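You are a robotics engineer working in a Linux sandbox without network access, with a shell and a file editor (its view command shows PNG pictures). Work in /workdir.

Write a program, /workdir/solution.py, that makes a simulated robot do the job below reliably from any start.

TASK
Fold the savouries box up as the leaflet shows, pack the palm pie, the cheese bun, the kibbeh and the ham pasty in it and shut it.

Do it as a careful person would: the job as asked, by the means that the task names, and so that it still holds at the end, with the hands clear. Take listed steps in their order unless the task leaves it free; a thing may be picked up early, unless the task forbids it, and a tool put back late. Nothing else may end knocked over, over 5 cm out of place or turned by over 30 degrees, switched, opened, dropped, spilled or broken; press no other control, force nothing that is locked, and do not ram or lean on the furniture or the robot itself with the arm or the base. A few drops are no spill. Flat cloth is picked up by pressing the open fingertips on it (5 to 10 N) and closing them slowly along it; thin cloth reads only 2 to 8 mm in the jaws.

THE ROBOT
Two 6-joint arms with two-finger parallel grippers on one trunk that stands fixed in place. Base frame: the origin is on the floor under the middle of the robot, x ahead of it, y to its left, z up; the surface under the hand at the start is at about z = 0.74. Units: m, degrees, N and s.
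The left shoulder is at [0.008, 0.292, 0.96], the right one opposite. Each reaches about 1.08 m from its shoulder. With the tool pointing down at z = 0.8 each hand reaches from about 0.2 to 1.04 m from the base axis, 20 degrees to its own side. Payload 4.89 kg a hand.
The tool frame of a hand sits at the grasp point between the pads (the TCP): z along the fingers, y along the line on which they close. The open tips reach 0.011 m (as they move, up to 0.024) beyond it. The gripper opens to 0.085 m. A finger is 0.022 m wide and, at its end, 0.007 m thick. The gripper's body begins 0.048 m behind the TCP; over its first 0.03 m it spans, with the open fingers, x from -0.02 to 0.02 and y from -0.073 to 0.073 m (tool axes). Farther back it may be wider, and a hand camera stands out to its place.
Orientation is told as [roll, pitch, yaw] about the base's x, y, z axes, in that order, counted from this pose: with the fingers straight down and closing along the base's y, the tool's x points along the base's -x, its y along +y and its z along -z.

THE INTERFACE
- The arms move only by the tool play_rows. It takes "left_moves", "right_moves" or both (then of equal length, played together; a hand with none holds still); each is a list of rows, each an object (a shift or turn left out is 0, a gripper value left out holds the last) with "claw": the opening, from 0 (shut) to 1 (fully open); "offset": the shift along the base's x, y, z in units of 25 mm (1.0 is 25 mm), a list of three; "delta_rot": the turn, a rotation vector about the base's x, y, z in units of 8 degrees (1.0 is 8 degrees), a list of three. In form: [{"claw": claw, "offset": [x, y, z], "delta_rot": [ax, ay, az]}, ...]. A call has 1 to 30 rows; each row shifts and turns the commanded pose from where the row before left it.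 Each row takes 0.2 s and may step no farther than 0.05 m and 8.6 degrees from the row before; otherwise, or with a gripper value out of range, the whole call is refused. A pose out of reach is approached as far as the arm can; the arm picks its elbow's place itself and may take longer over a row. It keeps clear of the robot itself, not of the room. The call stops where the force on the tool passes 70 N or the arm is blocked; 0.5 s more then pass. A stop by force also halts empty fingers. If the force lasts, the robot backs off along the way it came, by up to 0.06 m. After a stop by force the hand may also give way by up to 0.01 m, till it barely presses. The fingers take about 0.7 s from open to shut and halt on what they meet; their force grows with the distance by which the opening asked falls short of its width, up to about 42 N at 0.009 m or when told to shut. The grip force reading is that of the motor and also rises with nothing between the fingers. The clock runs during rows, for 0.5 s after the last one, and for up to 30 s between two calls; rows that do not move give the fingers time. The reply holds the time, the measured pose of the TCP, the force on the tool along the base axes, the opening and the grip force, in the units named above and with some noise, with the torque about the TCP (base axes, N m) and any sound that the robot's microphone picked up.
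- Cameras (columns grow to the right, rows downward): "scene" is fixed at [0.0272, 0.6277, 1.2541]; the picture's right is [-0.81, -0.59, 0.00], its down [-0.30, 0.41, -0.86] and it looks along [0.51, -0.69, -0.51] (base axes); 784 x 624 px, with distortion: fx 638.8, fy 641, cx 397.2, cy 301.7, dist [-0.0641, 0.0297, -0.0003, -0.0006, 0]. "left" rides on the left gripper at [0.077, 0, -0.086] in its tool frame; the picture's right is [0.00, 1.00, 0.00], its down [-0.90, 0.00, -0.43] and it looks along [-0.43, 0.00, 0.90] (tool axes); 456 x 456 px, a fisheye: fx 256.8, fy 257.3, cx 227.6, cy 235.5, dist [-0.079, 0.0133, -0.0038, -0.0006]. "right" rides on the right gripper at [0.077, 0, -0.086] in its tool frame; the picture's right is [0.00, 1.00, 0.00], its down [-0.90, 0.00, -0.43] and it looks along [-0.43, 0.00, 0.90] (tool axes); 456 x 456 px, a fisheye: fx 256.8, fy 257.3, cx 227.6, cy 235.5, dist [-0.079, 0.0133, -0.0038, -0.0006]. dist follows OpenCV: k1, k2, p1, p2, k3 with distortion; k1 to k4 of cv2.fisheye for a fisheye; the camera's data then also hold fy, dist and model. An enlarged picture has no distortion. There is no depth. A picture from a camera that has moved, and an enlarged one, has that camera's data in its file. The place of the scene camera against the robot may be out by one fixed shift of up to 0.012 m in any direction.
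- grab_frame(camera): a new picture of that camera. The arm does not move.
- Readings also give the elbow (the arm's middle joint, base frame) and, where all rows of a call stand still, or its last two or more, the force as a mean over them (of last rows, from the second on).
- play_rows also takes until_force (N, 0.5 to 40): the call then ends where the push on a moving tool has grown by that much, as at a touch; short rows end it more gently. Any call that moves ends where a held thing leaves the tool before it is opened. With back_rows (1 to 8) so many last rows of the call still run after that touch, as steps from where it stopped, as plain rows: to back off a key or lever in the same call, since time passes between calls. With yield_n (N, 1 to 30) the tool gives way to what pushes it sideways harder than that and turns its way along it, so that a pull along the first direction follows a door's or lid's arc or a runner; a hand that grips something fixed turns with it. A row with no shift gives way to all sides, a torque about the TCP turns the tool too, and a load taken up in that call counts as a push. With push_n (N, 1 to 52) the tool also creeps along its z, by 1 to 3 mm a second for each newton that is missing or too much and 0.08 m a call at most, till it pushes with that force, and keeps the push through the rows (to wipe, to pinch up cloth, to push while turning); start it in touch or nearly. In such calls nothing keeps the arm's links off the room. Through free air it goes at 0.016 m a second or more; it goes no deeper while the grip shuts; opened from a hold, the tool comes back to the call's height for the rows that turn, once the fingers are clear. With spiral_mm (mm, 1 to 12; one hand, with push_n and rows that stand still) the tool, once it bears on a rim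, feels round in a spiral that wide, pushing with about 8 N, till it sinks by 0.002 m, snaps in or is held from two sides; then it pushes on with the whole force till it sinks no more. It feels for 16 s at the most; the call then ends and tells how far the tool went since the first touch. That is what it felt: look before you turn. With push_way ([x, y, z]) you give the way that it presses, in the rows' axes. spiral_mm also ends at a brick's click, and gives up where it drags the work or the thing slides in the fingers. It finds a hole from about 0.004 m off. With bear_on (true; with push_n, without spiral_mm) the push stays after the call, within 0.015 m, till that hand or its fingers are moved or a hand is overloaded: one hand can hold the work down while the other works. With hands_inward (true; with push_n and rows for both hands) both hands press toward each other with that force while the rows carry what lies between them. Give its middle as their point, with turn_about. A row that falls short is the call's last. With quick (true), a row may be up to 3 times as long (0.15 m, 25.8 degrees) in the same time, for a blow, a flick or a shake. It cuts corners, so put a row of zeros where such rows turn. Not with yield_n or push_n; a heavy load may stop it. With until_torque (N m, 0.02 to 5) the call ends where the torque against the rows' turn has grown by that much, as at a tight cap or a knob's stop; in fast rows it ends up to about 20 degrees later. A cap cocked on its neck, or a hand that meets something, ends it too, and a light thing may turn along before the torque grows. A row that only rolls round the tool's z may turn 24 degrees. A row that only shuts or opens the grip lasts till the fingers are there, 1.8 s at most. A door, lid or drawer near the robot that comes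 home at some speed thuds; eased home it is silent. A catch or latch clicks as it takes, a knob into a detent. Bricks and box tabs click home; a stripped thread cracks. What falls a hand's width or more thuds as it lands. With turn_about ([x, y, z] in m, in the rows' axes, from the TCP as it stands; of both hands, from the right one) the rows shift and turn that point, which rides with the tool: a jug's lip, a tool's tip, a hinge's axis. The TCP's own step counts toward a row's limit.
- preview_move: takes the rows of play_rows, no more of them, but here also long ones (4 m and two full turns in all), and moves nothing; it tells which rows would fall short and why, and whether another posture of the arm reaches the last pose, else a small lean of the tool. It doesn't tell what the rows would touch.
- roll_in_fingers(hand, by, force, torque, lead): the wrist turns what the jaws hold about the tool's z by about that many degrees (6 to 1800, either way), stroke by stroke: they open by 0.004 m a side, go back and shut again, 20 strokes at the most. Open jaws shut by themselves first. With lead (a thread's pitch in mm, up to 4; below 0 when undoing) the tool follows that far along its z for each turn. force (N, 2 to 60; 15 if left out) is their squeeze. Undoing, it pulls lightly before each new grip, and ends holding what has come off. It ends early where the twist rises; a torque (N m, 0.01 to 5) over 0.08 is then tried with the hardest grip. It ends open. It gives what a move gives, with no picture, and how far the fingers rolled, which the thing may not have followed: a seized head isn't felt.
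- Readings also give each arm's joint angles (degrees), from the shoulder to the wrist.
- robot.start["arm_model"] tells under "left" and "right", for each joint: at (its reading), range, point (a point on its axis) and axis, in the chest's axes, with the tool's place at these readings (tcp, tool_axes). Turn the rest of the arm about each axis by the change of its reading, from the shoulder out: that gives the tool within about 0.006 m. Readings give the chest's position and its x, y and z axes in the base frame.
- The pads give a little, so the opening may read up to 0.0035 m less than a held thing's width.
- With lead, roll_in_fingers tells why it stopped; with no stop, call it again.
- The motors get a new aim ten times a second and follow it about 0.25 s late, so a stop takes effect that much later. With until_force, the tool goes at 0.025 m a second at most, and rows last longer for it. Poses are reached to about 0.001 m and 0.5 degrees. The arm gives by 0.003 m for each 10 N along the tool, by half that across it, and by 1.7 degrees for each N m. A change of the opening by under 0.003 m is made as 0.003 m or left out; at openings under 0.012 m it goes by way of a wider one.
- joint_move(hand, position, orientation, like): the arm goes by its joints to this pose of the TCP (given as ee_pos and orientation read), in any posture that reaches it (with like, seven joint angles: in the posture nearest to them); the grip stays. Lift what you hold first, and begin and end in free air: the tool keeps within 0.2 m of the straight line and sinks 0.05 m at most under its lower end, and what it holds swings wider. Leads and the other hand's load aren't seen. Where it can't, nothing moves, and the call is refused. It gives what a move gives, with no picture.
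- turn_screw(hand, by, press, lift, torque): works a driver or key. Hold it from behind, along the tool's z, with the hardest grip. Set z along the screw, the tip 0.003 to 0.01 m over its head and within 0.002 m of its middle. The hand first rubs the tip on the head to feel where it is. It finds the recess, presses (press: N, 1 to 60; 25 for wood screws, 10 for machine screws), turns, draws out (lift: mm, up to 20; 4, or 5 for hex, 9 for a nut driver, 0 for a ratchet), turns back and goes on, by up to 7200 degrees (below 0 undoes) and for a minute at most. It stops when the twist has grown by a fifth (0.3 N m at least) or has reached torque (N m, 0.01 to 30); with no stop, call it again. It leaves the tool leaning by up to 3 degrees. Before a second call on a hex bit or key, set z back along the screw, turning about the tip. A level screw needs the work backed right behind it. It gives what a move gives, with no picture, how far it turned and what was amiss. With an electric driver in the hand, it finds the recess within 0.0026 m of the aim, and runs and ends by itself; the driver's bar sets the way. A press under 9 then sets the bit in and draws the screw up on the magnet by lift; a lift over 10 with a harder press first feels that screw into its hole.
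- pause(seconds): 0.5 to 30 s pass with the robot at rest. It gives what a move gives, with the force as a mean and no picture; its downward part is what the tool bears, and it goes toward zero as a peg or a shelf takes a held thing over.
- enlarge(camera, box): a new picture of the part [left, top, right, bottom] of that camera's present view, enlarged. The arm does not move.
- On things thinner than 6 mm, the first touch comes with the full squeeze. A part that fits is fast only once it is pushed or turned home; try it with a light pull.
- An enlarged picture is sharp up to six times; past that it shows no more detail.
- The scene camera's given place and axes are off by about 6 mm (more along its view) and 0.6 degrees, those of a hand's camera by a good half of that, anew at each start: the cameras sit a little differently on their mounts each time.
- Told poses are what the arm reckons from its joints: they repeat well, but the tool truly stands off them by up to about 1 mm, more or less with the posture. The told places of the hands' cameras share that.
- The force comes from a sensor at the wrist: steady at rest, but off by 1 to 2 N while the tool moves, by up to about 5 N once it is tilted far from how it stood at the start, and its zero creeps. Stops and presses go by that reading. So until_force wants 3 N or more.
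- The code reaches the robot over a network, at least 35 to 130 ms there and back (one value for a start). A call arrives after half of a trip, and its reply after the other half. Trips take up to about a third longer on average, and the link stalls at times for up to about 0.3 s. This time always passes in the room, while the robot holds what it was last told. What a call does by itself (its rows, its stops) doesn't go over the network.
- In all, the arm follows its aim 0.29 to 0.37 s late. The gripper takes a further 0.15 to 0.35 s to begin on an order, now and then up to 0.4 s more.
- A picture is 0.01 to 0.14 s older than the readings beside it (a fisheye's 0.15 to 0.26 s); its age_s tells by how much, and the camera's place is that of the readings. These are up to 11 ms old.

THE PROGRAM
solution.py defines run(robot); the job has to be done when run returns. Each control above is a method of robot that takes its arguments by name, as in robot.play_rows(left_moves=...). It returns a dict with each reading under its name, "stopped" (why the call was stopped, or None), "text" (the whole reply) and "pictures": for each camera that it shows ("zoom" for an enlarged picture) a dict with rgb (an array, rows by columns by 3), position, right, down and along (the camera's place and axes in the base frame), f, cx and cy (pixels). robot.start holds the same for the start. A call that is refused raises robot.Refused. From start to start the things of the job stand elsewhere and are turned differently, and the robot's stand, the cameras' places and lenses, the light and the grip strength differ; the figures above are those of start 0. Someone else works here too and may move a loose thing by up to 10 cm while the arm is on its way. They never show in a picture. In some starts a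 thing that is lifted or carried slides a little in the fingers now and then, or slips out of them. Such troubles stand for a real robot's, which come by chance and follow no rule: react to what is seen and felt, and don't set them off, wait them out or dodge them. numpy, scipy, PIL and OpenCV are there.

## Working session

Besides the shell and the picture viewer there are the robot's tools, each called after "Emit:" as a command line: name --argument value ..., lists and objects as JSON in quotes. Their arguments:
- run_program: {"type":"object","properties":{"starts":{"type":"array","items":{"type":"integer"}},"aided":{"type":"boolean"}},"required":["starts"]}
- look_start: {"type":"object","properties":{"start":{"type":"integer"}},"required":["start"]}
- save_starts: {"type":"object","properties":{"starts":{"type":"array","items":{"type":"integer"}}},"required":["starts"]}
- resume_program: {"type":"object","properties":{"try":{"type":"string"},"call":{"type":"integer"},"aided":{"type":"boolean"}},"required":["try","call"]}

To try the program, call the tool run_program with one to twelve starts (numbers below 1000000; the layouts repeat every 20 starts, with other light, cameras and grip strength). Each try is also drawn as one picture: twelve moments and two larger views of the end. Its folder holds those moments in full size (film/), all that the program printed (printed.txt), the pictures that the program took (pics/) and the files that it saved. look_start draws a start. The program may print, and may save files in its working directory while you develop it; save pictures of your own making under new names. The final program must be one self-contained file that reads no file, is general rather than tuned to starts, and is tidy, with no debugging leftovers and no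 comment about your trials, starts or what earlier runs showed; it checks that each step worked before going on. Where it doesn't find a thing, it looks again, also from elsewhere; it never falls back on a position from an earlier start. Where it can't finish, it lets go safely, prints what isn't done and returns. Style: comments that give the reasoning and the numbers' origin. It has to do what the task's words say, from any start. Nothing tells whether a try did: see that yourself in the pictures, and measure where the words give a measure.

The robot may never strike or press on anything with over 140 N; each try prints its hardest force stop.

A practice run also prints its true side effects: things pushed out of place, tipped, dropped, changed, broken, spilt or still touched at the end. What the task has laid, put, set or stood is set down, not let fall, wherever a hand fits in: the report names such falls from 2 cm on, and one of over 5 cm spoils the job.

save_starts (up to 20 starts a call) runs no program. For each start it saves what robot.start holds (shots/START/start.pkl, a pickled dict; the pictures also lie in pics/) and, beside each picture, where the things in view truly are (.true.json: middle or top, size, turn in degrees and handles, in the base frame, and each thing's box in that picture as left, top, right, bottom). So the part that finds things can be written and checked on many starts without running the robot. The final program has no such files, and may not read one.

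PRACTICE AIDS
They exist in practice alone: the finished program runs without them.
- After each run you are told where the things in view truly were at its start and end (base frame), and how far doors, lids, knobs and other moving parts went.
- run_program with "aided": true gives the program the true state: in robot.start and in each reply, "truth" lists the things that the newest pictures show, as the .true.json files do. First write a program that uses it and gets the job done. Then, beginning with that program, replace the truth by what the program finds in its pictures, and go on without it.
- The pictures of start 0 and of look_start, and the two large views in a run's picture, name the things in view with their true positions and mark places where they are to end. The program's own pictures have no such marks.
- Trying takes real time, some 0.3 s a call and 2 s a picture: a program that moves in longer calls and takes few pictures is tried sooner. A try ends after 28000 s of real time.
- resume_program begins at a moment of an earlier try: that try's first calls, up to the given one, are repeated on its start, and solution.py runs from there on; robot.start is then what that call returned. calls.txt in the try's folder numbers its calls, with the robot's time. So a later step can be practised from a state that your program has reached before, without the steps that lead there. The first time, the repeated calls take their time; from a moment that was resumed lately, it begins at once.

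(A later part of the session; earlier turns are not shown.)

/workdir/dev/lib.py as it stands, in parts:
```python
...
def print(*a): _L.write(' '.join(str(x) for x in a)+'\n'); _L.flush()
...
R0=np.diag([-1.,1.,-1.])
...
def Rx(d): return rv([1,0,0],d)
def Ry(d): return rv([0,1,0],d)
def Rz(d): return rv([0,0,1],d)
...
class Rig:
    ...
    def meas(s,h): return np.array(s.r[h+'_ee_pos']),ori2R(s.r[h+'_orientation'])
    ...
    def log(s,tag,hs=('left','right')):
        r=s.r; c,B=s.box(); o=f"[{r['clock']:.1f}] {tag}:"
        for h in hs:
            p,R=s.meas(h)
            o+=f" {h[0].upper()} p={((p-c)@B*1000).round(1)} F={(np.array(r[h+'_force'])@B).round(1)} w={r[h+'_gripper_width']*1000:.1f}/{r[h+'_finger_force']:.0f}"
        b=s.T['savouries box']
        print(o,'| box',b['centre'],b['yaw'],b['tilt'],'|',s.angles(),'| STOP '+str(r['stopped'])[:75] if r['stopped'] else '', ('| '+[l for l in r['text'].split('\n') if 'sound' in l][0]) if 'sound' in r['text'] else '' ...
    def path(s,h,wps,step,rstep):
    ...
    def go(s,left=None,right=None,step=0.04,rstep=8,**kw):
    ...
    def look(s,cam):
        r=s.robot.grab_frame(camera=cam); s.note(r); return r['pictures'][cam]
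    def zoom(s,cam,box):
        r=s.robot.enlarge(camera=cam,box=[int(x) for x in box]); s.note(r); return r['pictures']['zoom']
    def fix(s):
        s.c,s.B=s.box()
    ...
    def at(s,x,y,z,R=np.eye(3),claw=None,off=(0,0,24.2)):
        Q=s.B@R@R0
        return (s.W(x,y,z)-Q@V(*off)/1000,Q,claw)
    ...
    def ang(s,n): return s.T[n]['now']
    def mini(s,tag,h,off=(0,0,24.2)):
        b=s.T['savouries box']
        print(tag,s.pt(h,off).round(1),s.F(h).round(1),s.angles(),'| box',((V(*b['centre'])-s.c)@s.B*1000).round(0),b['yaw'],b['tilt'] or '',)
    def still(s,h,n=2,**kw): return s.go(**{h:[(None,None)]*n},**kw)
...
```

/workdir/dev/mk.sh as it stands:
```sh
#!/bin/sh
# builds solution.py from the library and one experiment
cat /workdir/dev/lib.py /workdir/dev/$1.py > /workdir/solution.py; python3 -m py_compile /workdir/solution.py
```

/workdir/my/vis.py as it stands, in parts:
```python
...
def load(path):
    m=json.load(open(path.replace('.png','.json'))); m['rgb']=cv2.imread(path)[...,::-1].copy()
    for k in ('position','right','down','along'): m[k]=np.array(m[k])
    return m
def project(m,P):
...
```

Emit:
run_program --starts '[1]' --aided true

```text
start 1: the program ran to its end; ended at 58 s after 27 calls; force stops 0; side effects: pp box is still touched; picture: runs/015_start1/film.png
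truly, at the start (base frame, m): savouries box middle [0.422, 0.183, 0.741], turned -4.0 degrees; palm pie middle [0.463, -0.229, 0.758], turned 45.0 degrees; savouries box inside top [0.422, 0.185, 0.743], turned -4.0 degrees; cheese bun middle [0.523, -0.17, 0.758], turned 45.0 degrees; kibbeh middle [0.404, -0.169, 0.758], turned 125.0 degrees; ham pasty middle [0.464, -0.11, 0.755], turned 145.0 degrees; savouries box leaflet middle [0.73, 0.177, 0.873], turned -88.0 degrees; savouries box right back ear middle [0.537, 0.284, 0.741], turned to 0.0 degrees (shut 90.0, open 0.0); savouries box right side middle [0.53, 0.176, 0.741], turned to -0.0 degrees (shut 90.0, open 0.0); savouries box right lid wing middle [0.533, 0.391, 0.741], turned to 0.0 degrees (shut 90.0, open 0.0); small baking tray middle [0.464, -0.169, 0.744], turned 45.0 degrees; savouries box right front ear middle [0.523, 0.069, 0.741], turned to -0.0 degrees (shut 90.0, open 0.0); savouries box back wall middle [0.429, 0.291, 0.741], turned to -0.0 degrees (shut 90.0, open 0.0); savouries box lid middle [0.435, 0.394, 0.741], turned to 0.0 degrees (shut 90.0, open 0.0); savouries box front wall middle [0.416, 0.075, 0.741], turned to -0.0 degrees (shut 90.0, open 0.0); savouries box wall top middle [0.414, 0.045, 0.741], turned to -0.0 degrees (shut 90.0, open 0.0)
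truly, at the end (base frame, m): savouries box middle [0.427, 0.184, 0.741], turned -5.0 degrees; palm pie middle [0.463, -0.229, 0.758], turned 45.0 degrees; savouries box inside top [0.427, 0.185, 0.743], turned -5.0 degrees; cheese bun middle [0.523, -0.17, 0.758], turned 45.0 degrees; kibbeh middle [0.404, -0.169, 0.758], turned 125.0 degrees; ham pasty middle [0.464, -0.11, 0.755], turned 145.0 degrees; savouries box front wall middle [0.418, 0.076, 0.742], turned to 0.1 degrees (shut 90.0, open 0.0); savouries box left side middle [0.321, 0.192, 0.751], turned to 21.9 degrees (shut 90.0, open 0.0); savouries box wall top middle [0.416, 0.046, 0.742], turned to -0.0 degrees (shut 90.0, open 0.0); savouries box left back ear middle [0.33, 0.299, 0.751], turned to 0.0 degrees (shut 90.0, open 0.0); savouries box inner wall middle [0.413, 0.016, 0.742], turned to -0.0 degrees (shut 90.0, open 0.0); savouries box left front ear middle [0.312, 0.085, 0.751], turned to 0.0 degrees (shut 90.0, open 0.0); savouries box right front ear middle [0.526, 0.068, 0.742], turned to 0.0 degrees (shut 90.0, open 0.0); savouries box right side middle [0.535, 0.175, 0.742], turned to 0.0 degrees (shut 90.0, open 0.0); savouries box back wall middle [0.435, 0.291, 0.741], turned to 0.0 degrees (shut 90.0, open 0.0); savouries box left lid wing middle [0.347, 0.405, 0.742], turned to 0.0 degrees (shut 90.0, open 0.0)
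truly, parts that move: savouries box right back ear turns from 90 (shut) to 0 (open) degrees: 0 at the start, 0 to 0 on the way, 0 at the end; savouries box right side turns from 90 (shut) to 0 (open) degrees: -0 at the start, -0 to -0 on the way, 0 at the end; savouries box right lid wing turns from 90 (shut) to 0 (open) degrees: 0 at the start, 0 to 0 on the way, 0 at the end; savouries box right front ear turns from 90 (shut) to 0 (open) degrees: -0 at the start, -0 to -0 on the way, 0 at the end; savouries box back wall turns from 90 (shut) to 0 (open) degrees: -0 at the start, -0 to -0 on the way, 0 at the end; savouries box lid turns from 90 (shut) to 0 (open) degrees: 0 at the start, 0 to 0 on the way, 0 at the end; savouries box front wall turns from 90 (shut) to 0 (open) degrees: -0 at the start, -0 to 0.1 on the way, 0.1 at the end; savouries box wall top turns from 90 (shut) to 0 (open) degrees: -0 at the start, -0 to -0 on the way, -0 at the end
```

```bash
cd /workdir; d=$(ls -d runs/* | tail -1); cat $d/log.txt
```

```text
hold [  0.6 -54.8   2.9] [-7.1 -6.1 44.5]  | box [0. 0. 1.] -4.0 
edge [-129.2   40.1    0. ] [-15.5   4.    2.3]  | box [3. 0. 1.] -4.0 
22 [-123.5   40.7   19.6] [-13.9   6.3  -0.2] LS=22 | box [4. 0. 1.] -5.0 
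40 [-115.    40.7   33.8] [-12.    5.8   3.5] LS=40 | box [4. 0. 1.] -5.0 
52 [-107.4   40.6   41.3] [-11.    4.4   5.8] LS=51 | box [5. 0. 1.] -5.0 
released [-131.8   39.2   11.1] [-1.2  0.2 -0.4] LS=22 | box [5. 0. 1.] -5.0 
75 [-94.7  38.9  39.5] [-0.7  0.2 -1.3] LS=22 | box [5. 0. 1.] -5.0 
90 [-80.9  39.3  39.5] [-1.1  0.2 -1.1] LS=22 | box [5. 0. 1.] -5.0 
90 still [-81.   39.3  39.4] [-1.   0.4 -1. ] LS=22 | box [5. 0. 1.] -5.0 
 back [-89.6  39.2  39. ] [-0.8  0.2 -0.7] LS=22 | box [5. 0. 1.] -5.0 
 back [-99.9  39.3  37. ] [-0.5 -0.2 -0.6] LS=22 | box [5. 0. 1.] -5.0 
 back [-124.8   39.7   26.5] [ 0.1  0.4 -0.5] LS=22 | box [5. 0. 1.] -5.0 
fold [-66.1  39.3  36.9] [-1.   0.2 -0.9] LS=22 | box [5. 0. 1.] -5.0 
 back [-110.5   39.7   35.1] [-0.2  0.7 -0.4] LS=22 | box [5. 0. 1.] -5.0 
 3 s [-110.5   39.7   35.1] [-0.2  0.7 -0.4] LS=22 | box [5. 0. 1.] -5.0 
fold [-58.4  39.7  31.1] [-0.5 -0.3 -1.1] LS=22 | box [5. 0. 1.] -5.0 
 back [-110.2   40.    35.1] [-0.1 -0.  -0.9] LS=22 | box [5. 0. 1.] -5.0 
 3 s [-110.2   40.    35.1] [-0.1 -0.  -0.9] LS=22 | box [5. 0. 1.] -5.0 
fold [-50.2  39.7  24.9] [-1.4  0.4 -0.8] LS=22 | box [5. 0. 1.] -5.0 
 back [-110.3   39.9   35. ] [-0.1  0.6 -1.2] LS=22 | box [5. 1. 1.] -5.0 
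 3 s [-110.3   39.9   35. ] [-0.1  0.6 -1.2] LS=22 | box [5. 1. 1.] -5.0 
```

```bash
cd /workdir; head -12 runs/015_start1/calls.txt | tr '\n' ';'; cat > dev/e6.py <<'E'
def run(robot):
    g=Rig(robot); g.look('scene'); g.fix(); I=np.eye(3)
    R,claw,off=Rz(-90)@Rx(6),0.55,(0,-23.6,21.4)
    A=lambda x,z:g.at(x,40,z,R,claw,off)
    def arc(a,r=48):
        a=np.radians(a); return A(-81.6-(53.4 if a<1.45 else r)*np.cos(a)-1.5*np.sin(a),(r-3*(a<1.45))*np.sin(a)-1.5*np.cos(a)+1.5)
    g.mini('start','left',off)
    g.go(left=[A(-138,10),A(-130,11)],step=0.008); 
    last=22
    for top in (70,90,110,130,150,168):
        g.go(left=[arc(a) for a in list(range(int(last),top,6))+[top]]); g.mini(f'fold {top}','left',off)
        g.still('left',2); g.mini('  still','left',off)
        lo=max(20,top*0.5-5)
        g.go(left=[arc(a) for a in list(range(top,int(lo),-10))+[lo]]); g.mini('  back','left',off)
        g.still('left',8); last=g.ang('left side')-4; print('  later',last+4)
    g.look('scene')
E
dev/mk.sh e6
```

```text
1 3.4 s play_rows;2 4.6 s play_rows;3 6.4 s play_rows;4 6.5 s grab_frame;5 9.7 s play_rows;6 11.9 s play_rows;7 14.9 s play_rows;8 17.0 s play_rows;9 18.4 s play_rows;10 20.9 s play_rows;11 23.9 s play_rows;12 25.3 s play_rows;
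```

Emit:
resume_program --try "015_start1" --call 10 --aided true

```text
start 1: the program ran to its end; ended at 79 s after 27 calls; force stops 0; side effects: pp box is still touched; picture: runs/016_start1/film.png
truly, at the start (base frame, m): savouries box middle [0.422, 0.183, 0.741], turned -4.0 degrees; palm pie middle [0.463, -0.229, 0.758], turned 45.0 degrees; savouries box inside top [0.422, 0.185, 0.743], turned -4.0 degrees; cheese bun middle [0.523, -0.17, 0.758], turned 45.0 degrees; kibbeh middle [0.404, -0.169, 0.758], turned 125.0 degrees; ham pasty middle [0.464, -0.11, 0.755], turned 145.0 degrees; savouries box leaflet middle [0.73, 0.177, 0.873], turned -88.0 degrees; savouries box right back ear middle [0.537, 0.284, 0.741], turned to 0.0 degrees (shut 90.0, open 0.0); savouries box right side middle [0.53, 0.176, 0.741], turned to -0.0 degrees (shut 90.0, open 0.0); savouries box right lid wing middle [0.533, 0.391, 0.741], turned to 0.0 degrees (shut 90.0, open 0.0); small baking tray middle [0.464, -0.169, 0.744], turned 45.0 degrees; savouries box right front ear middle [0.523, 0.069, 0.741], turned to -0.0 degrees (shut 90.0, open 0.0); savouries box back wall middle [0.429, 0.291, 0.741], turned to -0.0 degrees (shut 90.0, open 0.0); savouries box lid middle [0.435, 0.394, 0.741], turned to 0.0 degrees (shut 90.0, open 0.0); savouries box front wall middle [0.416, 0.075, 0.741], turned to -0.0 degrees (shut 90.0, open 0.0); savouries box wall top middle [0.414, 0.045, 0.741], turned to -0.0 degrees (shut 90.0, open 0.0)
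truly, at the end (base frame, m): savouries box middle [0.427, 0.184, 0.741], turned -5.0 degrees; palm pie middle [0.463, -0.229, 0.758], turned 45.0 degrees; savouries box inside top [0.427, 0.185, 0.743], turned -5.0 degrees; cheese bun middle [0.523, -0.17, 0.758], turned 45.0 degrees; kibbeh middle [0.404, -0.169, 0.758], turned 125.0 degrees; ham pasty middle [0.464, -0.11, 0.755], turned 145.0 degrees; savouries box front wall middle [0.418, 0.076, 0.742], turned to 0.0 degrees (shut 90.0, open 0.0); savouries box left side middle [0.346, 0.191, 0.768], turned to 89.6 degrees (shut 90.0, open 0.0); savouries box wall top middle [0.415, 0.046, 0.742], turned to -0.0 degrees (shut 90.0, open 0.0); savouries box left back ear middle [0.336, 0.293, 0.768], turned to -37.9 degrees (shut 90.0, open 0.0); savouries box inner wall middle [0.413, 0.017, 0.742], turned to -0.0 degrees (shut 90.0, open 0.0); savouries box left front ear middle [0.319, 0.091, 0.768], turned to -37.9 degrees (shut 90.0, open 0.0); savouries box right front ear middle [0.526, 0.067, 0.742], turned to 0.0 degrees (shut 90.0, open 0.0); savouries box back wall middle [0.436, 0.292, 0.742], turned to 0.0 degrees (shut 90.0, open 0.0); savouries box right side middle [0.535, 0.175, 0.742], turned to 0.0 degrees (shut 90.0, open 0.0); savouries box left lid wing middle [0.348, 0.406, 0.742], turned to 0.0 degrees (shut 90.0, open 0.0)
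truly, parts that move: savouries box right back ear turns from 90 (shut) to 0 (open) degrees: 0 at the start, 0 to 0 on the way, 0 at the end; savouries box right side turns from 90 (shut) to 0 (open) degrees: -0 at the start, -0 to -0 on the way, 0 at the end; savouries box right lid wing turns from 90 (shut) to 0 (open) degrees: 0 at the start, 0 to 0 on the way, 0 at the end; savouries box right front ear turns from 90 (shut) to 0 (open) degrees: -0 at the start, -0 to -0 on the way, 0 at the end; savouries box back wall turns from 90 (shut) to 0 (open) degrees: -0 at the start, -0 to -0 on the way, 0 at the end; savouries box lid turns from 90 (shut) to 0 (open) degrees: 0 at the start, 0 to 0 on the way, 0 at the end; savouries box front wall turns from 90 (shut) to 0 (open) degrees: -0 at the start, -0 to 0.1 on the way, 0 at the end; savouries box wall top turns from 90 (shut) to 0 (open) degrees: -0 at the start, -0 to -0 on the way, -0 at the end
```

```bash
cd /workdir; d=$(ls -d runs/* | tail -1); cat $d/log.txt
```

```text
start [-137.6   36.6   11. ] [-1.2  0.2 -0.4] LS=22 | box [0. 0. 1.] -5.0 
fold 70 [-102.7   39.9   44.1] [-5.7 -0.3  0.6] LS=67 | box [0. 0. 1.] -5.0 
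  still [-102.5   39.9   44.2] [-5.4 -0.1  0.3] LS=67 | box [0. 0. 1.] -5.0 
  back [-128.    40.5   23. ] [-0.5 -0.4 -0.4] LS=34 | box [0. 0. 1.] -5.0 
  later 33.7
fold 90 [-83.9  40.3  49. ] [-3.7  0.4 -2.1] LS=89 | box [0. 0. 1.] -5.0 
  still [-83.9  40.3  49. ] [-3.7  0.4 -2.1] LS=89 | box [0. 0. 1.] -5.0 
  back [-123.6   40.3   29.7] [-0.1  0.5 -0.4] LS=46 | box [0. 0. 1.] -5.0 
  later 46.2
fold 110 [-67.   40.3  47.5] [-3.5 -0.9 -1.4] LS=108 | box [0. 0. 1.] -5.0 
  still [-66.9  40.3  47.5] [-3.4 -0.6 -1.4] LS=108 | box [0. 0. 1.] -5.0 
  back [-117.1   40.7   35. ] [-0.1  0.5 -0.7] LS=57 | box [0. 0. 1.] -5.0 
  later 57.2
fold 130 [-52.   40.5  40.1] [-3.2  1.   1.6] LS=128 | box [0. 0. 1.] -5.0 
  still [-52.   40.5  40.1] [-2.9  1.2  1.6] LS=128 | box [0. 0. 1.] -5.0 
  back [-108.9   40.8   39.9] [-0.7  0.3 -1.3] LS=69 | box [-0.  1.  1.] -5.0 
  later 68.7
fold 150 [-41.7  40.6  30.7] [-6.5  1.2  9.6] LBE=-17 LFE=-17 LS=143 | box [-0.  1.  1.] -5.0 
  still [-41.2  40.7  30. ] [-5.4  1.   7.3] LBE=-22 LFE=-22 LS=144 | box [-0.  1.  1.] -5.0 
  back [-100.6   39.9   43.7] [-0.8  0.4 -0.1] LBE=-7 LFE=-7 LS=80 | box [-0.  1.  1.] -5.0 
  later 79.8
fold 168 [-35.9  40.4  18.4] [-5.1  2.2 13.8] LBE=-72 LFE=-72 LS=160 | box [-0.  1.  1.] -5.0 
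  still [-35.4  40.5  18.1] [-4.7  1.3 13.6] LBE=-76 LFE=-76 LS=160 | box [-0.  1.  1.] -5.0 
  back [-93.   40.4  45.7] [-0.3  0.1 -1. ] LBE=-38 LFE=-38 LS=90 | box [-0.  1.  1.] -5.0 
  later 89.6
```

```bash
cd /workdir
cat > dev/e7.py <<'E'
def run(robot):
    g=Rig(robot); g.fix()
    sc=robot.start['pictures']['scene']
    a=sc['along']; yaw=np.degrees(np.arctan2(a[1],a[0]))
    p=sc['position']+0.62*np.array([a[0],a[1],0])/np.hypot(a[0],a[1]); p[2]=1.0
    print(p,yaw)
    for dy,c in ((0,1),(0,0.55),(0,0),(90,0)):
        g.go(left=[(p,Rz(yaw)@Ry(np.degrees(np.arctan2(0.17,0.62)))@Rz(dy)@R0,c)]); g.still('left',4)
        print(g.meas('left'),g.r['left_gripper_width'])
        m=g.meas('left')[0]-g.meas('left')[1][:,2]*0.06-sc['position']
        u=sc['cx']+sc['f']*(m@sc['right'])/(m@a); v=sc['cy']+sc['f']*(m@sc['down'])/(m@a)
        g.zoom('scene',[u-125,max(0,v-100),u+125,max(0,v-100)+200])
E
dev/mk.sh e7
```

```text
(no output)
```

Emit:
run_program --starts '[9]' --aided true

```text
start 9: the program ran to its end; ended at 15 s after 12 calls; force stops 0; side effects: none; picture: runs/017_start9/film.png
truly, at the start (base frame, m): savouries box middle [0.531, 0.041, 0.741], turned -25.0 degrees; palm pie middle [0.506, -0.239, 0.758], turned -138.0 degrees; savouries box inside top [0.532, 0.043, 0.743], turned -25.0 degrees; cheese bun middle [0.443, -0.295, 0.758], turned -138.0 degrees; kibbeh middle [0.562, -0.301, 0.758], turned -58.0 degrees; ham pasty middle [0.5, -0.357, 0.755], turned -38.0 degrees; small baking tray middle [0.503, -0.298, 0.744], turned -138.0 degrees; savouries box back wall middle [0.577, 0.14, 0.741], turned to -0.0 degrees (shut 90.0, open 0.0); savouries box left back ear middle [0.479, 0.185, 0.741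], turned to 0.0 degrees (shut 90.0, open 0.0); savouries box left side middle [0.433, 0.087, 0.741], turned to -0.0 degrees (shut 90.0, open 0.0); savouries box right back ear middle [0.675, 0.093, 0.741], turned to 0.0 degrees (shut 90.0, open 0.0); savouries box right side middle [0.63, -0.004, 0.741], turned to -0.0 degrees (shut 90.0, open 0.0); savouries box lid middle [0.62, 0.233, 0.741], turned to 0.0 degrees (shut 90.0, open 0.0); savouries box front wall middle [0.486, -0.057, 0.741], turned to -0.0 degrees (shut 90.0, open 0.0); savouries box left lid wing middle [0.533, 0.277, 0.741], turned to 0.0 degrees (shut 90.0, open 0.0); savouries box right lid wing middle [0.71, 0.195, 0.741], turned to 0.0 degrees (shut 90.0, open 0.0)
truly, at the end (base frame, m): savouries box middle [0.531, 0.041, 0.741], turned -25.0 degrees; palm pie middle [0.506, -0.239, 0.758], turned -138.0 degrees; savouries box inside top [0.532, 0.043, 0.743], turned -25.0 degrees; cheese bun middle [0.443, -0.295, 0.758], turned -138.0 degrees; kibbeh middle [0.562, -0.301, 0.758], turned -58.0 degrees; ham pasty middle [0.5, -0.357, 0.755], turned -38.0 degrees; savouries box left back ear middle [0.479, 0.185, 0.741], turned to 0.0 degrees (shut 90.0, open 0.0); savouries box left lid wing middle [0.533, 0.277, 0.741], turned to 0.0 degrees (shut 90.0, open 0.0); savouries box back wall middle [0.577, 0.14, 0.741], turned to -0.0 degrees (shut 90.0, open 0.0); savouries box lid middle [0.62, 0.233, 0.741], turned to 0.0 degrees (shut 90.0, open 0.0); small baking tray middle [0.503, -0.298, 0.744], turned -138.0 degrees; savouries box left side middle [0.433, 0.087, 0.741], turned to -0.0 degrees (shut 90.0, open 0.0); savouries box lid flap middle [0.662, 0.322, 0.741], turned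 to 0.0 degrees (shut 90.0, open 0.0); savouries box right lid wing middle [0.71, 0.195, 0.741], turned to 0.0 degrees (shut 90.0, open 0.0); savouries box right back ear middle [0.675, 0.093, 0.741], turned to 0.0 degrees (shut 90.0, open 0.0); savouries box right side middle [0.63, -0.004, 0.741], turned to -0.0 degrees (shut 90.0, open 0.0)
truly, parts that move: savouries box back wall turns from 90 (shut) to 0 (open) degrees: -0 at the start, -0 to -0 on the way, -0 at the end; savouries box left back ear turns from 90 (shut) to 0 (open) degrees: 0 at the start, 0 to 0 on the way, 0 at the end; savouries box left side turns from 90 (shut) to 0 (open) degrees: -0 at the start, -0 to -0 on the way, -0 at the end; savouries box right back ear turns from 90 (shut) to 0 (open) degrees: 0 at the start, 0 to 0 on the way, 0 at the end; savouries box right side turns from 90 (shut) to 0 (open) degrees: -0 at the start, -0 to -0 on the way, -0 at the end; savouries box lid turns from 90 (shut) to 0 (open) degrees: 0 at the start, 0 to 0 on the way, 0 at the end; savouries box front wall turns from 90 (shut) to 0 (open) degrees: -0 at the start, -0 to -0 on the way, -0 at the end; savouries box left lid wing turns from 90 (shut) to 0 (open) degrees: 0 at the start, 0 to 0 on the way, 0 at the end
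```

```bash
cd /workdir; python3 - <<'E'
import sys,re; sys.path.insert(0,'/workdir/my')
from vis import *
d=last(); t=open(d+'/log.txt').read(); print([l for l in t.split('\n') if '!' in l])
from numpy import array
P=re.findall(r'(\(array.*?\]\]\)\)) ([\d.]+)',t,re.S)
ims=[]
for f,(pp,w),k in zip(sorted(glob.glob(d+'/pics/*zoom.png')),P,(1,1,1,0)):
    p,R=eval(pp); m=load(f)
    A,Z=np.meshgrid(np.arange(-100,110,0.42),np.arange(-160,40,0.42))
    uv=project(m,p+(A[...,None]*R[:,k]+Z[...,None]*R[:,2])/1000).astype(np.float32)
    im=cv2.remap(m['rgb'],uv[...,0],uv[...,1],cv2.INTER_LINEAR); im=(255*(im/255.)**0.5).astype(np.uint8).copy()
    for x in range(-100,110,20):
        u=int((x+100)/.42); cv2.line(im,(u,0),(u,600),(255,0,0),1); cv2.putText(im,str(x),(u+1,470),0,0.4,(255,255,0),1)
    for z in range(-160,40,20):
        v=int((z+160)/.42); cv2.line(im,(0,v),(600,v),(255,0,0),1); cv2.putText(im,str(z),(1,v-2),0,0.4,(255,255,0),1)
    ims.append(im)
cv2.imwrite('my/grip.png',np.hstack(ims)[...,::-1])
E
```

```text
[]
```

View /workdir/my/grip.png

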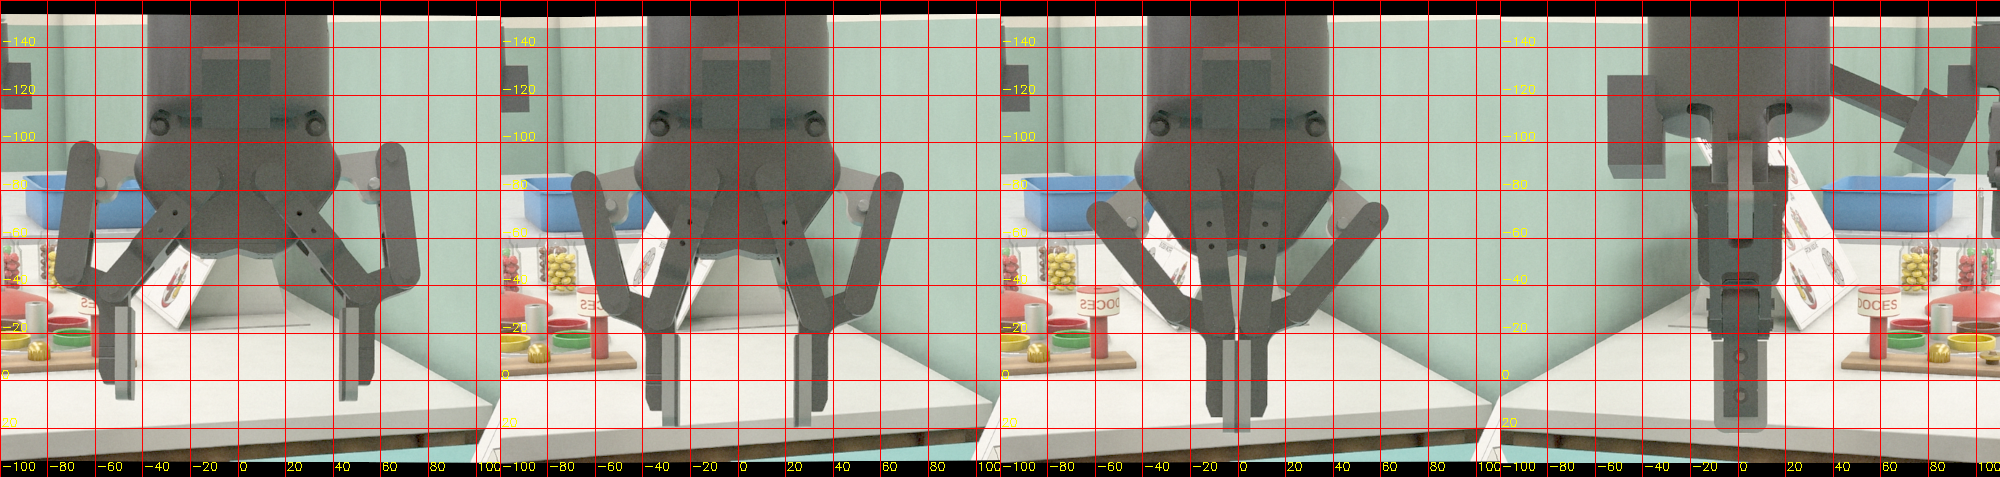

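```bash
cd /workdir
cat > dev/lib.py <<'E'
import numpy as np, time
from scipy.spatial.transform import Rotation as Rot
from scipy.spatial import cKDTree
_L=open('log.txt','w')
def print(*a): _L.write(' '.join(str(x) for x in a)+'\n'); _L.flush()
np.set_printoptions(precision=4,suppress=True,linewidth=200)
R0=np.diag([-1.,1.,-1.])
def V(*a): return np.array(a,float)
X,Y,Z=np.eye(3)
def rv(axis,deg): return Rot.from_rotvec(np.array(axis,float)/np.linalg.norm(axis)*np.radians(deg)).as_matrix()
def Rz(d): return rv(Z,d)
def cs(d): return np.cos(np.radians(d)),np.sin(np.radians(d))
def ori2R(o): return Rot.from_euler('xyz',o,degrees=True).as_matrix()@R0
def tip(w): return 24.2-56.88+np.sqrt(57.15**2-(w/2-5.5)**2)
def tool(cam,lean=None,deg=0):
    R=np.stack([cam,np.cross(-Z,cam),-Z],1)
    return rv(np.cross(Z,lean),deg)@R if deg else R
def cloud(w):
    t=tip(w); h=w/2; B=[(-55,-30,-15,15,-128,-85),(66,100,-15,15,-122,-86),(38,66,-8,8,-132,-108),(-20,20,-42,42,-100,-52)]
    P=[]
    def box(x0,x1,y0,y1,z0,z1):
        g=np.meshgrid(*[np.linspace(a,b,2+int((b-a)/9)) for a,b in ((x0,x1),(y0,y1),(z0,z1))]); P.append(np.stack([a.ravel() for a in g],1))
    for b in B: box(*b)
    for s in (1,-1):
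        n=len(P); box(-11,11,h,h+7,t-38,t); box(-8,8,h+7,h+14,t-42,t-6); box(-14,14,h,h+32,t-58,t-44)
        e=63+w*0.15
        for f in np.linspace(0,1,6): P.append(np.array([[x,(h+32)*(1-f)+e*f,(t-52)*(1-f)+(-72-w*0.3)*f] for x in (-12,12)]))
        for q in P[n:]: q[:,1]*=s
    a,z=np.meshgrid(np.arange(0,6.28,0.3),np.arange(-290,-99,15)); P.append(np.stack([39*np.cos(a).ravel(),39*np.sin(a).ravel(),z.ravel()],1))
    return np.vstack(P)
PIV={'right side':(81.6,0),'left side':(-81.6,0),'front wall':(0,-81.6),'back wall':(0,81.6)}
FLAT={'lid':((0,134.8),'back wall'),'lid flap':((0,288),'back wall'),'right lid wing':((77,211.6),'back wall'),'left lid wing':((-77,211.6),'back wall'),'inner wall':((0,-141.5),'front wall')}
class Rig:
    def __init__(s,robot):
        s.robot=robot; s.r=robot.start; s.T={}; s.cmd={}; s.w={}; s.calls=0; s.zero={}
        s.sync(); s.note(s.r)
        for h in ('left','right'): s.w[h]=min(85,s.r[h+'_gripper_width']*1000)
    def meas(s,h): return np.array(s.r[h+'_ee_pos'])*1000,ori2R(s.r[h+'_orientation'])
    def sync(s,hs=('left','right')):
        for h in hs: s.cmd[h]=s.meas(h)
    def note(s,r):
        s.fresh=set()
        for t in r.get('truth') or []:
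            n=t['name'].replace('savouries box ',''); s.T[n]=t; s.fresh.add(n)
    def truebox(s):
        b=s.T['savouries box']; A=[(0,0)]; P=[b['centre'][:2]]
        for n,q in PIV.items():
            if n in s.fresh: A.append(q); P.append(s.T[n]['pivot'][:2])
        for n,(q,par) in FLAT.items():
            if n in s.fresh and s.T[n]['pivot'][2]<0.7425: A.append(q); P.append(s.T[n]['pivot'][:2])
        A=np.array(A,float)@[1,1j]; P=np.array(P)@[1000,1000j]
        r=np.vdot(A-A.mean(),P-P.mean())+3000*np.exp(1j*np.radians(b['yaw'])); r/=abs(r); c=P.mean()-r*A.mean()
        return V(c.real,c.imag,740),np.degrees(np.angle(r))
    def fix(s): s.c,s.yaw=s.truebox(); s.B=Rz(s.yaw)
    def at(s,p,R,w,finger=None,**k):
        """pose that puts the tip of the pad on the side `finger` (or the middle between the tips) at p, box frame"""
        off=V(0,0,tip(w))
        if finger is not None: off[1]=np.sign(finger@R[:,1])*w/2
        return dict(p=s.c+s.B@(np.array(p,float)-R@off),R=s.B@R,w=w,**k)
    def pt(s,h,finger=None):
        p,Q=s.meas(h); w=s.r[h+'_gripper_width']*1000; off=V(0,0,tip(w))
        if finger is not None: off[1]=np.sign((s.B@finger)@Q[:,1])*w/2
        return (p+Q@off-s.c)@s.B
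    def F(s,h): return np.array(s.r[h+'_force'])@s.B
    def ang(s,n): return s.T[n]['now']
    def angles(s):
        ab=lambda n:''.join(w[0] for w in n.split()).upper() if ' ' in n else n
        return ' '.join(f"{ab(n)}={t['now']:.0f}" for n,t in sorted(s.T.items()) if 'now' in t and n in s.fresh and abs(t['now'])>1.4)
    def mini(s,tag,h=None,finger=None):
        c,yaw=s.truebox(); b=s.T['savouries box']; d=(c-s.c)@s.B
        f=lambda v,n=1:'('+' '.join(f'{x:.{n}f}' for x in v)+')'
        print(f"#{s.calls} {s.r['clock']:.0f}s {tag}",*([f(s.pt(h,finger)),'F'+f(s.F(h)),f"w{s.r[h+'_gripper_width']*1000:.0f}"] if h else []),s.angles(),*(['| box',f([d[0],d[1],yaw-s.yaw])] if max(abs(d[0]),abs(d[1]),abs(yaw-s.yaw)*2)>1.2 else []),f"tilt {b['tilt']}" if b['tilt'] else '')
    def path(s,h,wps,step,rstep):
        p,R=s.cmd[h]; out=[]
        for w in wps:
            q=w.get('p',p); Q=w.get('R',R)
            if 'd' in w: q=q+s.B@np.array(w['d'],float)
            d=Rot.from_matrix(Q@R.T).as_rotvec()
            n=max(w.get('n',1),int(np.ceil(np.linalg.norm(q-p)/w.get('step',step)-1e-6)),int(np.ceil(np.degrees(np.linalg.norm(d))/rstep-1e-6)))
            for i in range(1,n+1): out.append((p+(q-p)*i/n,Rot.from_rotvec(d*i/n).as_matrix()@R,w.get('w')))
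            p,R=q,Q
        return out
    def go(s,moves,step=45,rstep=8.4,**kw):
        P={h:s.path(h,w,step,rstep) for h,w in moves.items() if w}
        n=max(len(v) for v in P.values())
        for v in P.values(): v+= [(v[-1][0],v[-1][1],None)]*(n-len(v))
        W=dict(s.w); worst=(99,0)
        for i in range(n):
            C=[]
            for h in ('left','right'):
                p,R,w=P[h][i] if h in P else (*s.meas(h),None)
                if w is not None: W[h]=w
                C.append(cloud(W[h])@R.T+p)
            if np.linalg.norm(C[0].mean(0)-C[1].mean(0))<330: worst=min(worst,(cKDTree(C[0]).query(C[1],distance_upper_bound=30)[0].min(),i))
        if worst[0]<14: print(f'   ! hands {worst[0]:.0f} mm apart in row {worst[1]}/{n}')
        for i in range(0,n,30):
            a={}
            for h,v in P.items():
                rows=[]; p,R=s.cmd[h]
                for q,Q,w in v[i:i+30]:
                    row={'offset':((q-p)/25).tolist(),'delta_rot':(np.degrees(Rot.from_matrix(Q@R.T).as_rotvec())/8).tolist()}
                    if w is not None and w!=s.w[h]: row['claw']=min(1,w/85.3); s.w[h]=w
                    rows.append(row); p,R=q,Q
                a[h+'_moves']=rows; s.cmd[h]=(p,R)
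            s.r=s.robot.play_rows(**a,**kw); s.note(s.r); s.calls+=1
            for l in s.r['text'].split('\n'):
                if not l.startswith(('clock','left_','right_','chest','left joints allow','right joints allow')) and 'changed by as much' not in l and l.strip(): print('   !',l[:230])
            if s.r['stopped']: s.sync(); return s.r
            if 'out of reach' in s.r['text']: raise RuntimeError('reach')
        return s.r
    def look(s,cam):
        r=s.robot.grab_frame(camera=cam); s.note(r); s.calls+=1; return r['pictures'][cam]
    def zoom(s,cam,box):
        r=s.robot.enlarge(camera=cam,box=[int(x) for x in box]); s.note(r); s.calls+=1; return r['pictures']['zoom']
    def snap(s,p=(0,0,30),r=150):
        m=s.robot.start['pictures'].get('scene') or s.sc; d=(s.c+s.B@V(*p))/1000-m['position']; z=d@m['along']
        u=m['cx']+m['f']*(d@m['right'])/z; v=m['cy']+m['f']*(d@m['down'])/z; k=m['f']*r/1000/z
        s.zoom('scene',[max(0,u-k),max(0,v-k*0.8),min(784,u+k),min(624,v+k*0.8)])
E
cat > dev/steps.py <<'E'
def up(g,h,z=110):
    p,R=g.cmd[h]; return dict(p=V(p[0],p[1],max(p[2],740+z)))
def hold(g,h,p,away,lean,other=None,press=42,side=V(0,0,0)):
    R=tool(away,away,lean); p=V(*p,3)
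    g.go({h:[up(g,h),g.at(p+Z*85,R,0),g.at(p+Z*15,R,0),g.at(p+Z*5,R,0),g.at(p-Z*press*0.35,R,0,step=7)],**(other or {})})
    trim(g,h,side+Z*press)
def trim(g,h,want):
    g.go({h:[dict(d=(g.F(h)-want)*V(0.3,0.3,0.35))]})
def release(g,h):
    p,R=g.meas(h); return [dict(p=p+Z*2,step=8),dict(p=V(p[0],p[1],850))]
def over(g,hinge,out,L,cam,z=75):
    return g.at(V(*hinge,z)+out*(L+8),tool(cam,out,6),47,out)
def lift(g,h,holder,name,hinge,out,L,cam,top=30):
    R=tool(cam,out,6); H=V(*hinge,0)
    A=lambda r,z,**k:g.at(H+out*r+Z*z,R,47,out,**k)
    g.go({h:[up(g,h),A(L+8,75),A(L+8,12),A(L+8,4),A(L+7,-0.7,n=2),A(L-8,-0.7,step=5)],holder:[dict(d=out*2.0)]})
    g.mini(name+' edge',h,out); print('     hold F',g.F(holder).round(1))
    p=g.pt(h,out); N=g.F(h)@out; r0=(p-H)@out; sq=(r0-(L-8))*14.5/max(N,5); z0=p[2]
    arc=[A(r0-L+(L-sq-min(1.5,a/6))*cs(a)[0],z0+(L-sq*0.8)*cs(a)[1]+min(1.5,a*0.35)) for a in np.arange(0,top+0.1,2.5)]
    g.go({h:arc}); g.mini(name+' lifted',h,out)
    assert g.F(h)@out>5
    return r0-L
def fold(g,h,holder,name,hinge,out,L,cam,peak,top=30,back=True):
    dr=lift(g,h,holder,name,hinge,out,L,cam,top)
    R=tool(cam,out,6); H=V(*hinge,0)+out*dr
    A=lambda r,z,**k:g.at(H+out*r+Z*z,R,47,out,**k)
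    def face(a):
        c,s=cs(a)
        if a<84: return A(L*c+1.5*s-np.interp(a,[10,45,75],[4,3,0])-(np.interp(a,[10,84],[7,10]))*0.1,1.5+L*s-np.interp(a,[10,84],[7,10]))
        return A((L-9)*c+1.5*s,1.5+(L-9)*s-1.5*c)
    c,s=cs(top)
    w=[A(L*c+8,L*s+1,n=2),A(L+5,L*s*0.6),A(L+5,2.5,n=2),A(L,2.5)]+[face(a) for a in list(np.arange(10,45,5))+list(np.arange(45,peak-3,9))+[peak]]
    g.go({h:w,holder:[{}]*8+[dict(d=-out*2.0,n=8)]}); g.mini(name+' peak',h,out)
    if back:
        rest=0.62*(peak-15)
        g.go({h:[face(a) for a in np.arange(peak-15,rest-25,-15)]+[dict(d=Z*30)]}); g.mini(name+' rest')
def ear(g,h,sx,sy,cam,lam=8):
    R=tool(cam,X*sx,lam); M=rv(np.cross(Z,X*sx),lam); O=V(81.6*sx,78.4*sy,1.5)
    A=lambda a,b,z,w,**k:g.at(O+M@V(-a*sx,b*sy,z),R,w,-X*sx,**k)
    z=20; W=50
    g.go({h:[up(g,h),A(-27,36,80,W),A(-27,36,z+10,W),A(-27,36,z,W),A(10,32,z,W,step=10),A(22,20,z,W,step=10),A(24,0,z,W,step=10),A(24,-24,z,W,step=10)]})
    g.mini('ear swept',h,-X*sx)
    w=12
    g.go({h:[A(w-1.5,-26,z,w,n=4),{},{}]}); g.mini('ear pinched',h,-X*sx)
    g.go({h:[A(24,-24,z,W,n=4),A(24,-24,z+50,W,step=20)]}); g.mini('ear rest')
E
cat > dev/mk.sh <<'E'
#!/bin/sh
cat /workdir/dev/lib.py /workdir/dev/steps.py /workdir/dev/$1.py > /workdir/solution.py; python3 -m py_compile /workdir/solution.py
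E
cat > dev/e8.py <<'E'
def run(robot):
    g=Rig(robot); g.look('scene'); g.fix(); F,B='right','left'
    hold(g,F,(0,-45),-Y,22,{B:[over(g,(-81.6,35),-X,53.4,Y)]}); g.mini('hold',F)
    fold(g,B,F,'LS',(-81.6,35),-X,53.4,Y,142); g.fix()
    fold(g,B,F,'RS',(81.6,35),X,53.4,Y,142); g.fix()
    g.look('scene')
    ear(g,B,1,1,Y); ear(g,B,-1,1,Y); g.fix()
    g.go({F:release(g,F)+[g.at((-100,-130,110),tool(-Y),50)]})
    hold(g,B,(0,20),Y,30); g.mini('hold',B); g.look('scene'); g.fix()
    ear(g,F,-1,-1,-Y); ear(g,F,1,-1,-Y)
    g.go({F:[g.at((0,-220,110),tool(-Y),47)]})
    g.snap(); g.look('scene'); g.mini('end')
E
dev/mk.sh e8
```

```text
(no output)
```

Emit:
run_program --starts '[1]' --aided true

```text
start 1: the program crashed; ended at 48 s after 16 calls; force stops 0; side effects: pp box is still touched; picture: runs/018_start1/film.png
truly, at the start (base frame, m): savouries box middle [0.422, 0.183, 0.741], turned -4.0 degrees; palm pie middle [0.463, -0.229, 0.758], turned 45.0 degrees; savouries box inside top [0.422, 0.185, 0.743], turned -4.0 degrees; cheese bun middle [0.523, -0.17, 0.758], turned 45.0 degrees; kibbeh middle [0.404, -0.169, 0.758], turned 125.0 degrees; ham pasty middle [0.464, -0.11, 0.755], turned 145.0 degrees; savouries box leaflet middle [0.73, 0.177, 0.873], turned -88.0 degrees; savouries box right back ear middle [0.537, 0.284, 0.741], turned to 0.0 degrees (shut 90.0, open 0.0); savouries box right side middle [0.53, 0.176, 0.741], turned to -0.0 degrees (shut 90.0, open 0.0); savouries box right lid wing middle [0.533, 0.391, 0.741], turned to 0.0 degrees (shut 90.0, open 0.0); small baking tray middle [0.464, -0.169, 0.744], turned 45.0 degrees; savouries box right front ear middle [0.523, 0.069, 0.741], turned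 to -0.0 degrees (shut 90.0, open 0.0); savouries box back wall middle [0.429, 0.291, 0.741], turned to -0.0 degrees (shut 90.0, open 0.0); savouries box lid middle [0.435, 0.394, 0.741], turned to 0.0 degrees (shut 90.0, open 0.0); savouries box front wall middle [0.416, 0.075, 0.741], turned to -0.0 degrees (shut 90.0, open 0.0); savouries box wall top middle [0.414, 0.045, 0.741], turned to -0.0 degrees (shut 90.0, open 0.0)
truly, at the end (base frame, m): savouries box middle [0.423, 0.183, 0.741], turned -4.0 degrees; palm pie middle [0.463, -0.229, 0.758], turned 45.0 degrees; savouries box inside top [0.423, 0.185, 0.743], turned -4.0 degrees; cheese bun middle [0.523, -0.17, 0.758], turned 45.0 degrees; kibbeh middle [0.404, -0.169, 0.758], turned 125.0 degrees; ham pasty middle [0.464, -0.11, 0.755], turned 145.0 degrees; savouries box front wall middle [0.416, 0.075, 0.742], turned to 0.0 degrees (shut 90.0, open 0.0); savouries box left back ear middle [0.338, 0.296, 0.766], turned to -1.3 degrees (shut 90.0, open 0.0); savouries box wall top middle [0.414, 0.045, 0.742], turned to -0.0 degrees (shut 90.0, open 0.0); savouries box left side middle [0.332, 0.189, 0.766], turned to 68.5 degrees (shut 90.0, open 0.0); savouries box left front ear middle [0.324, 0.082, 0.766], turned to -1.3 degrees (shut 90.0, open 0.0); savouries box right side middle [0.516, 0.177, 0.765], turned to 62.9 degrees (shut 90.0, open 0.0); savouries box right front ear middle [0.51, 0.07, 0.765], turned to -1.1 degrees (shut 90.0, open 0.0); savouries box inner wall middle [0.412, 0.016, 0.742], turned to -0.0 degrees (shut 90.0, open 0.0); savouries box left lid wing middle [0.339, 0.404, 0.742], turned to 0.0 degrees (shut 90.0, open 0.0); savouries box right back ear middle [0.495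, 0.255, 0.778], turned to 93.4 degrees (shut 90.0, open 0.0)
truly, parts that move: savouries box right back ear turns from 90 (shut) to 0 (open) degrees: 0 at the start, -2.7 to 165 on the way, 93.4 at the end; savouries box right side turns from 90 (shut) to 0 (open) degrees: -0 at the start, -0 to 136.2 on the way, 62.9 at the end; savouries box right lid wing turns from 90 (shut) to 0 (open) degrees: 0 at the start, 0 to 0 on the way, 0 at the end; savouries box right front ear turns from 90 (shut) to 0 (open) degrees: -0 at the start, -2.7 to -0 on the way, -1.1 at the end; savouries box back wall turns from 90 (shut) to 0 (open) degrees: -0 at the start, -0 to -0 on the way, 0 at the end; savouries box lid turns from 90 (shut) to 0 (open) degrees: 0 at the start, 0 to 0 on the way, 0 at the end; savouries box front wall turns from 90 (shut) to 0 (open) degrees: -0 at the start, -0 to -0 on the way, 0 at the end; savouries box wall top turns from 90 (shut) to 0 (open) degrees: -0 at the start, -0 to -0 on the way, -0 at the end
Traceback (most recent call last):
  File "solution.py", line 170, in run
    ear(g,B,1,1,Y); ear(g,B,-1,1,Y); g.fix()
                    ~~~^^^^^^^^^^^^
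  File "solution.py", line 159, in ear
    g.go({h:[up(g,h),A(-27,36,80,W),A(-27,36,z+10,W),A(-27,36,z,W),A(10,32,z,W,step=10),A(22,20,z,W,step=10),A(24,0,z,W,step=10),A(24,-24,z,W,step=10)]})
    ~~~~^^^^^^^^^^^^^^^^^^^^^^^^^^^^^^^^^^^^^^^^^^^^^^^^^^^^^^^^^^^^^^^^^^^^^^^^^^^^^^^^^^^^^^^^^^^^^^^^^^^^^^^^^^^^^^^^^^^^^^^^^^^^^^^^^^^^^^^^^^^^^^^^^
  File "solution.py", line 109, in go
    if 'out of reach' in s.r['text']: raise RuntimeError('reach')
                                      ^^^^^^^^^^^^^^^^^^^^^^^^^^^
RuntimeError: reach
```

```bash
cd /workdir; d=$(ls -d runs/* | tail -1); cat $d/log.txt; cp $(ls $d/pics/*zoom.png | tail -1) my/z.png
```

```text
#3 6s hold (-0.3 -44.0 6.5) F(-2.2 -2.5 41.3) w0  
#4 9s LS edge (-133.4 34.9 0.4) F(-11.0 -0.4 4.6) w49  
     hold F [ 4.3 -1.6 39.7]
#5 12s LS lifted (-124.8 36.2 25.8) F(-13.3 1.3 0.8) w50 LS=29 | box (1.5 -0.0 -0.5) 
#6 18s LS peak (-48.6 35.3 32.1) F(-4.0 -0.9 4.0) w48 LS=135 | box (1.6 0.1 -0.6) 
#7 21s LS rest LS=68 | box (1.6 0.1 -0.6) 
#8 24s RS edge (133.2 36.4 1.5) F(13.6 -0.5 -0.5) w50 LS=68 
     hold F [-4.4 -1.8 41.5]
#9 28s RS lifted (123.7 36.6 29.1) F(9.7 2.5 1.4) w49 LS=68 RS=33 
#10 34s RS peak (48.2 35.4 32.5) F(4.0 -1.1 5.9) w48 LS=68 RBE=-3 RFE=-3 RS=136 | box (-1.1 0.1 0.6) 
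#11 36s RS rest LS=68 RS=69 | box (-1.1 0.1 0.6) 
#13 40s ear swept (60.3 54.9 24.7) F(-0.1 -0.0 1.1) w50 LS=68 RBE=141 RS=68 
#14 44s ear pinched (73.7 53.4 22.8) F(1.4 -0.5 1.2) w13 LS=68 RBE=165 RS=81 
#15 46s ear rest LS=68 RBE=94 RS=63 
   ! left hand out of reach, approached as far as the arm can: row 7 (row 7: the arm would meet the robot's body; short by 0.025 m and 2.0 degrees)ls: cannot access 'runs/018_start1/pics/*zoom.png': No such file or directory
cp: missing destination file operand after 'my/z.png'
Try 'cp --help' for more information.
```

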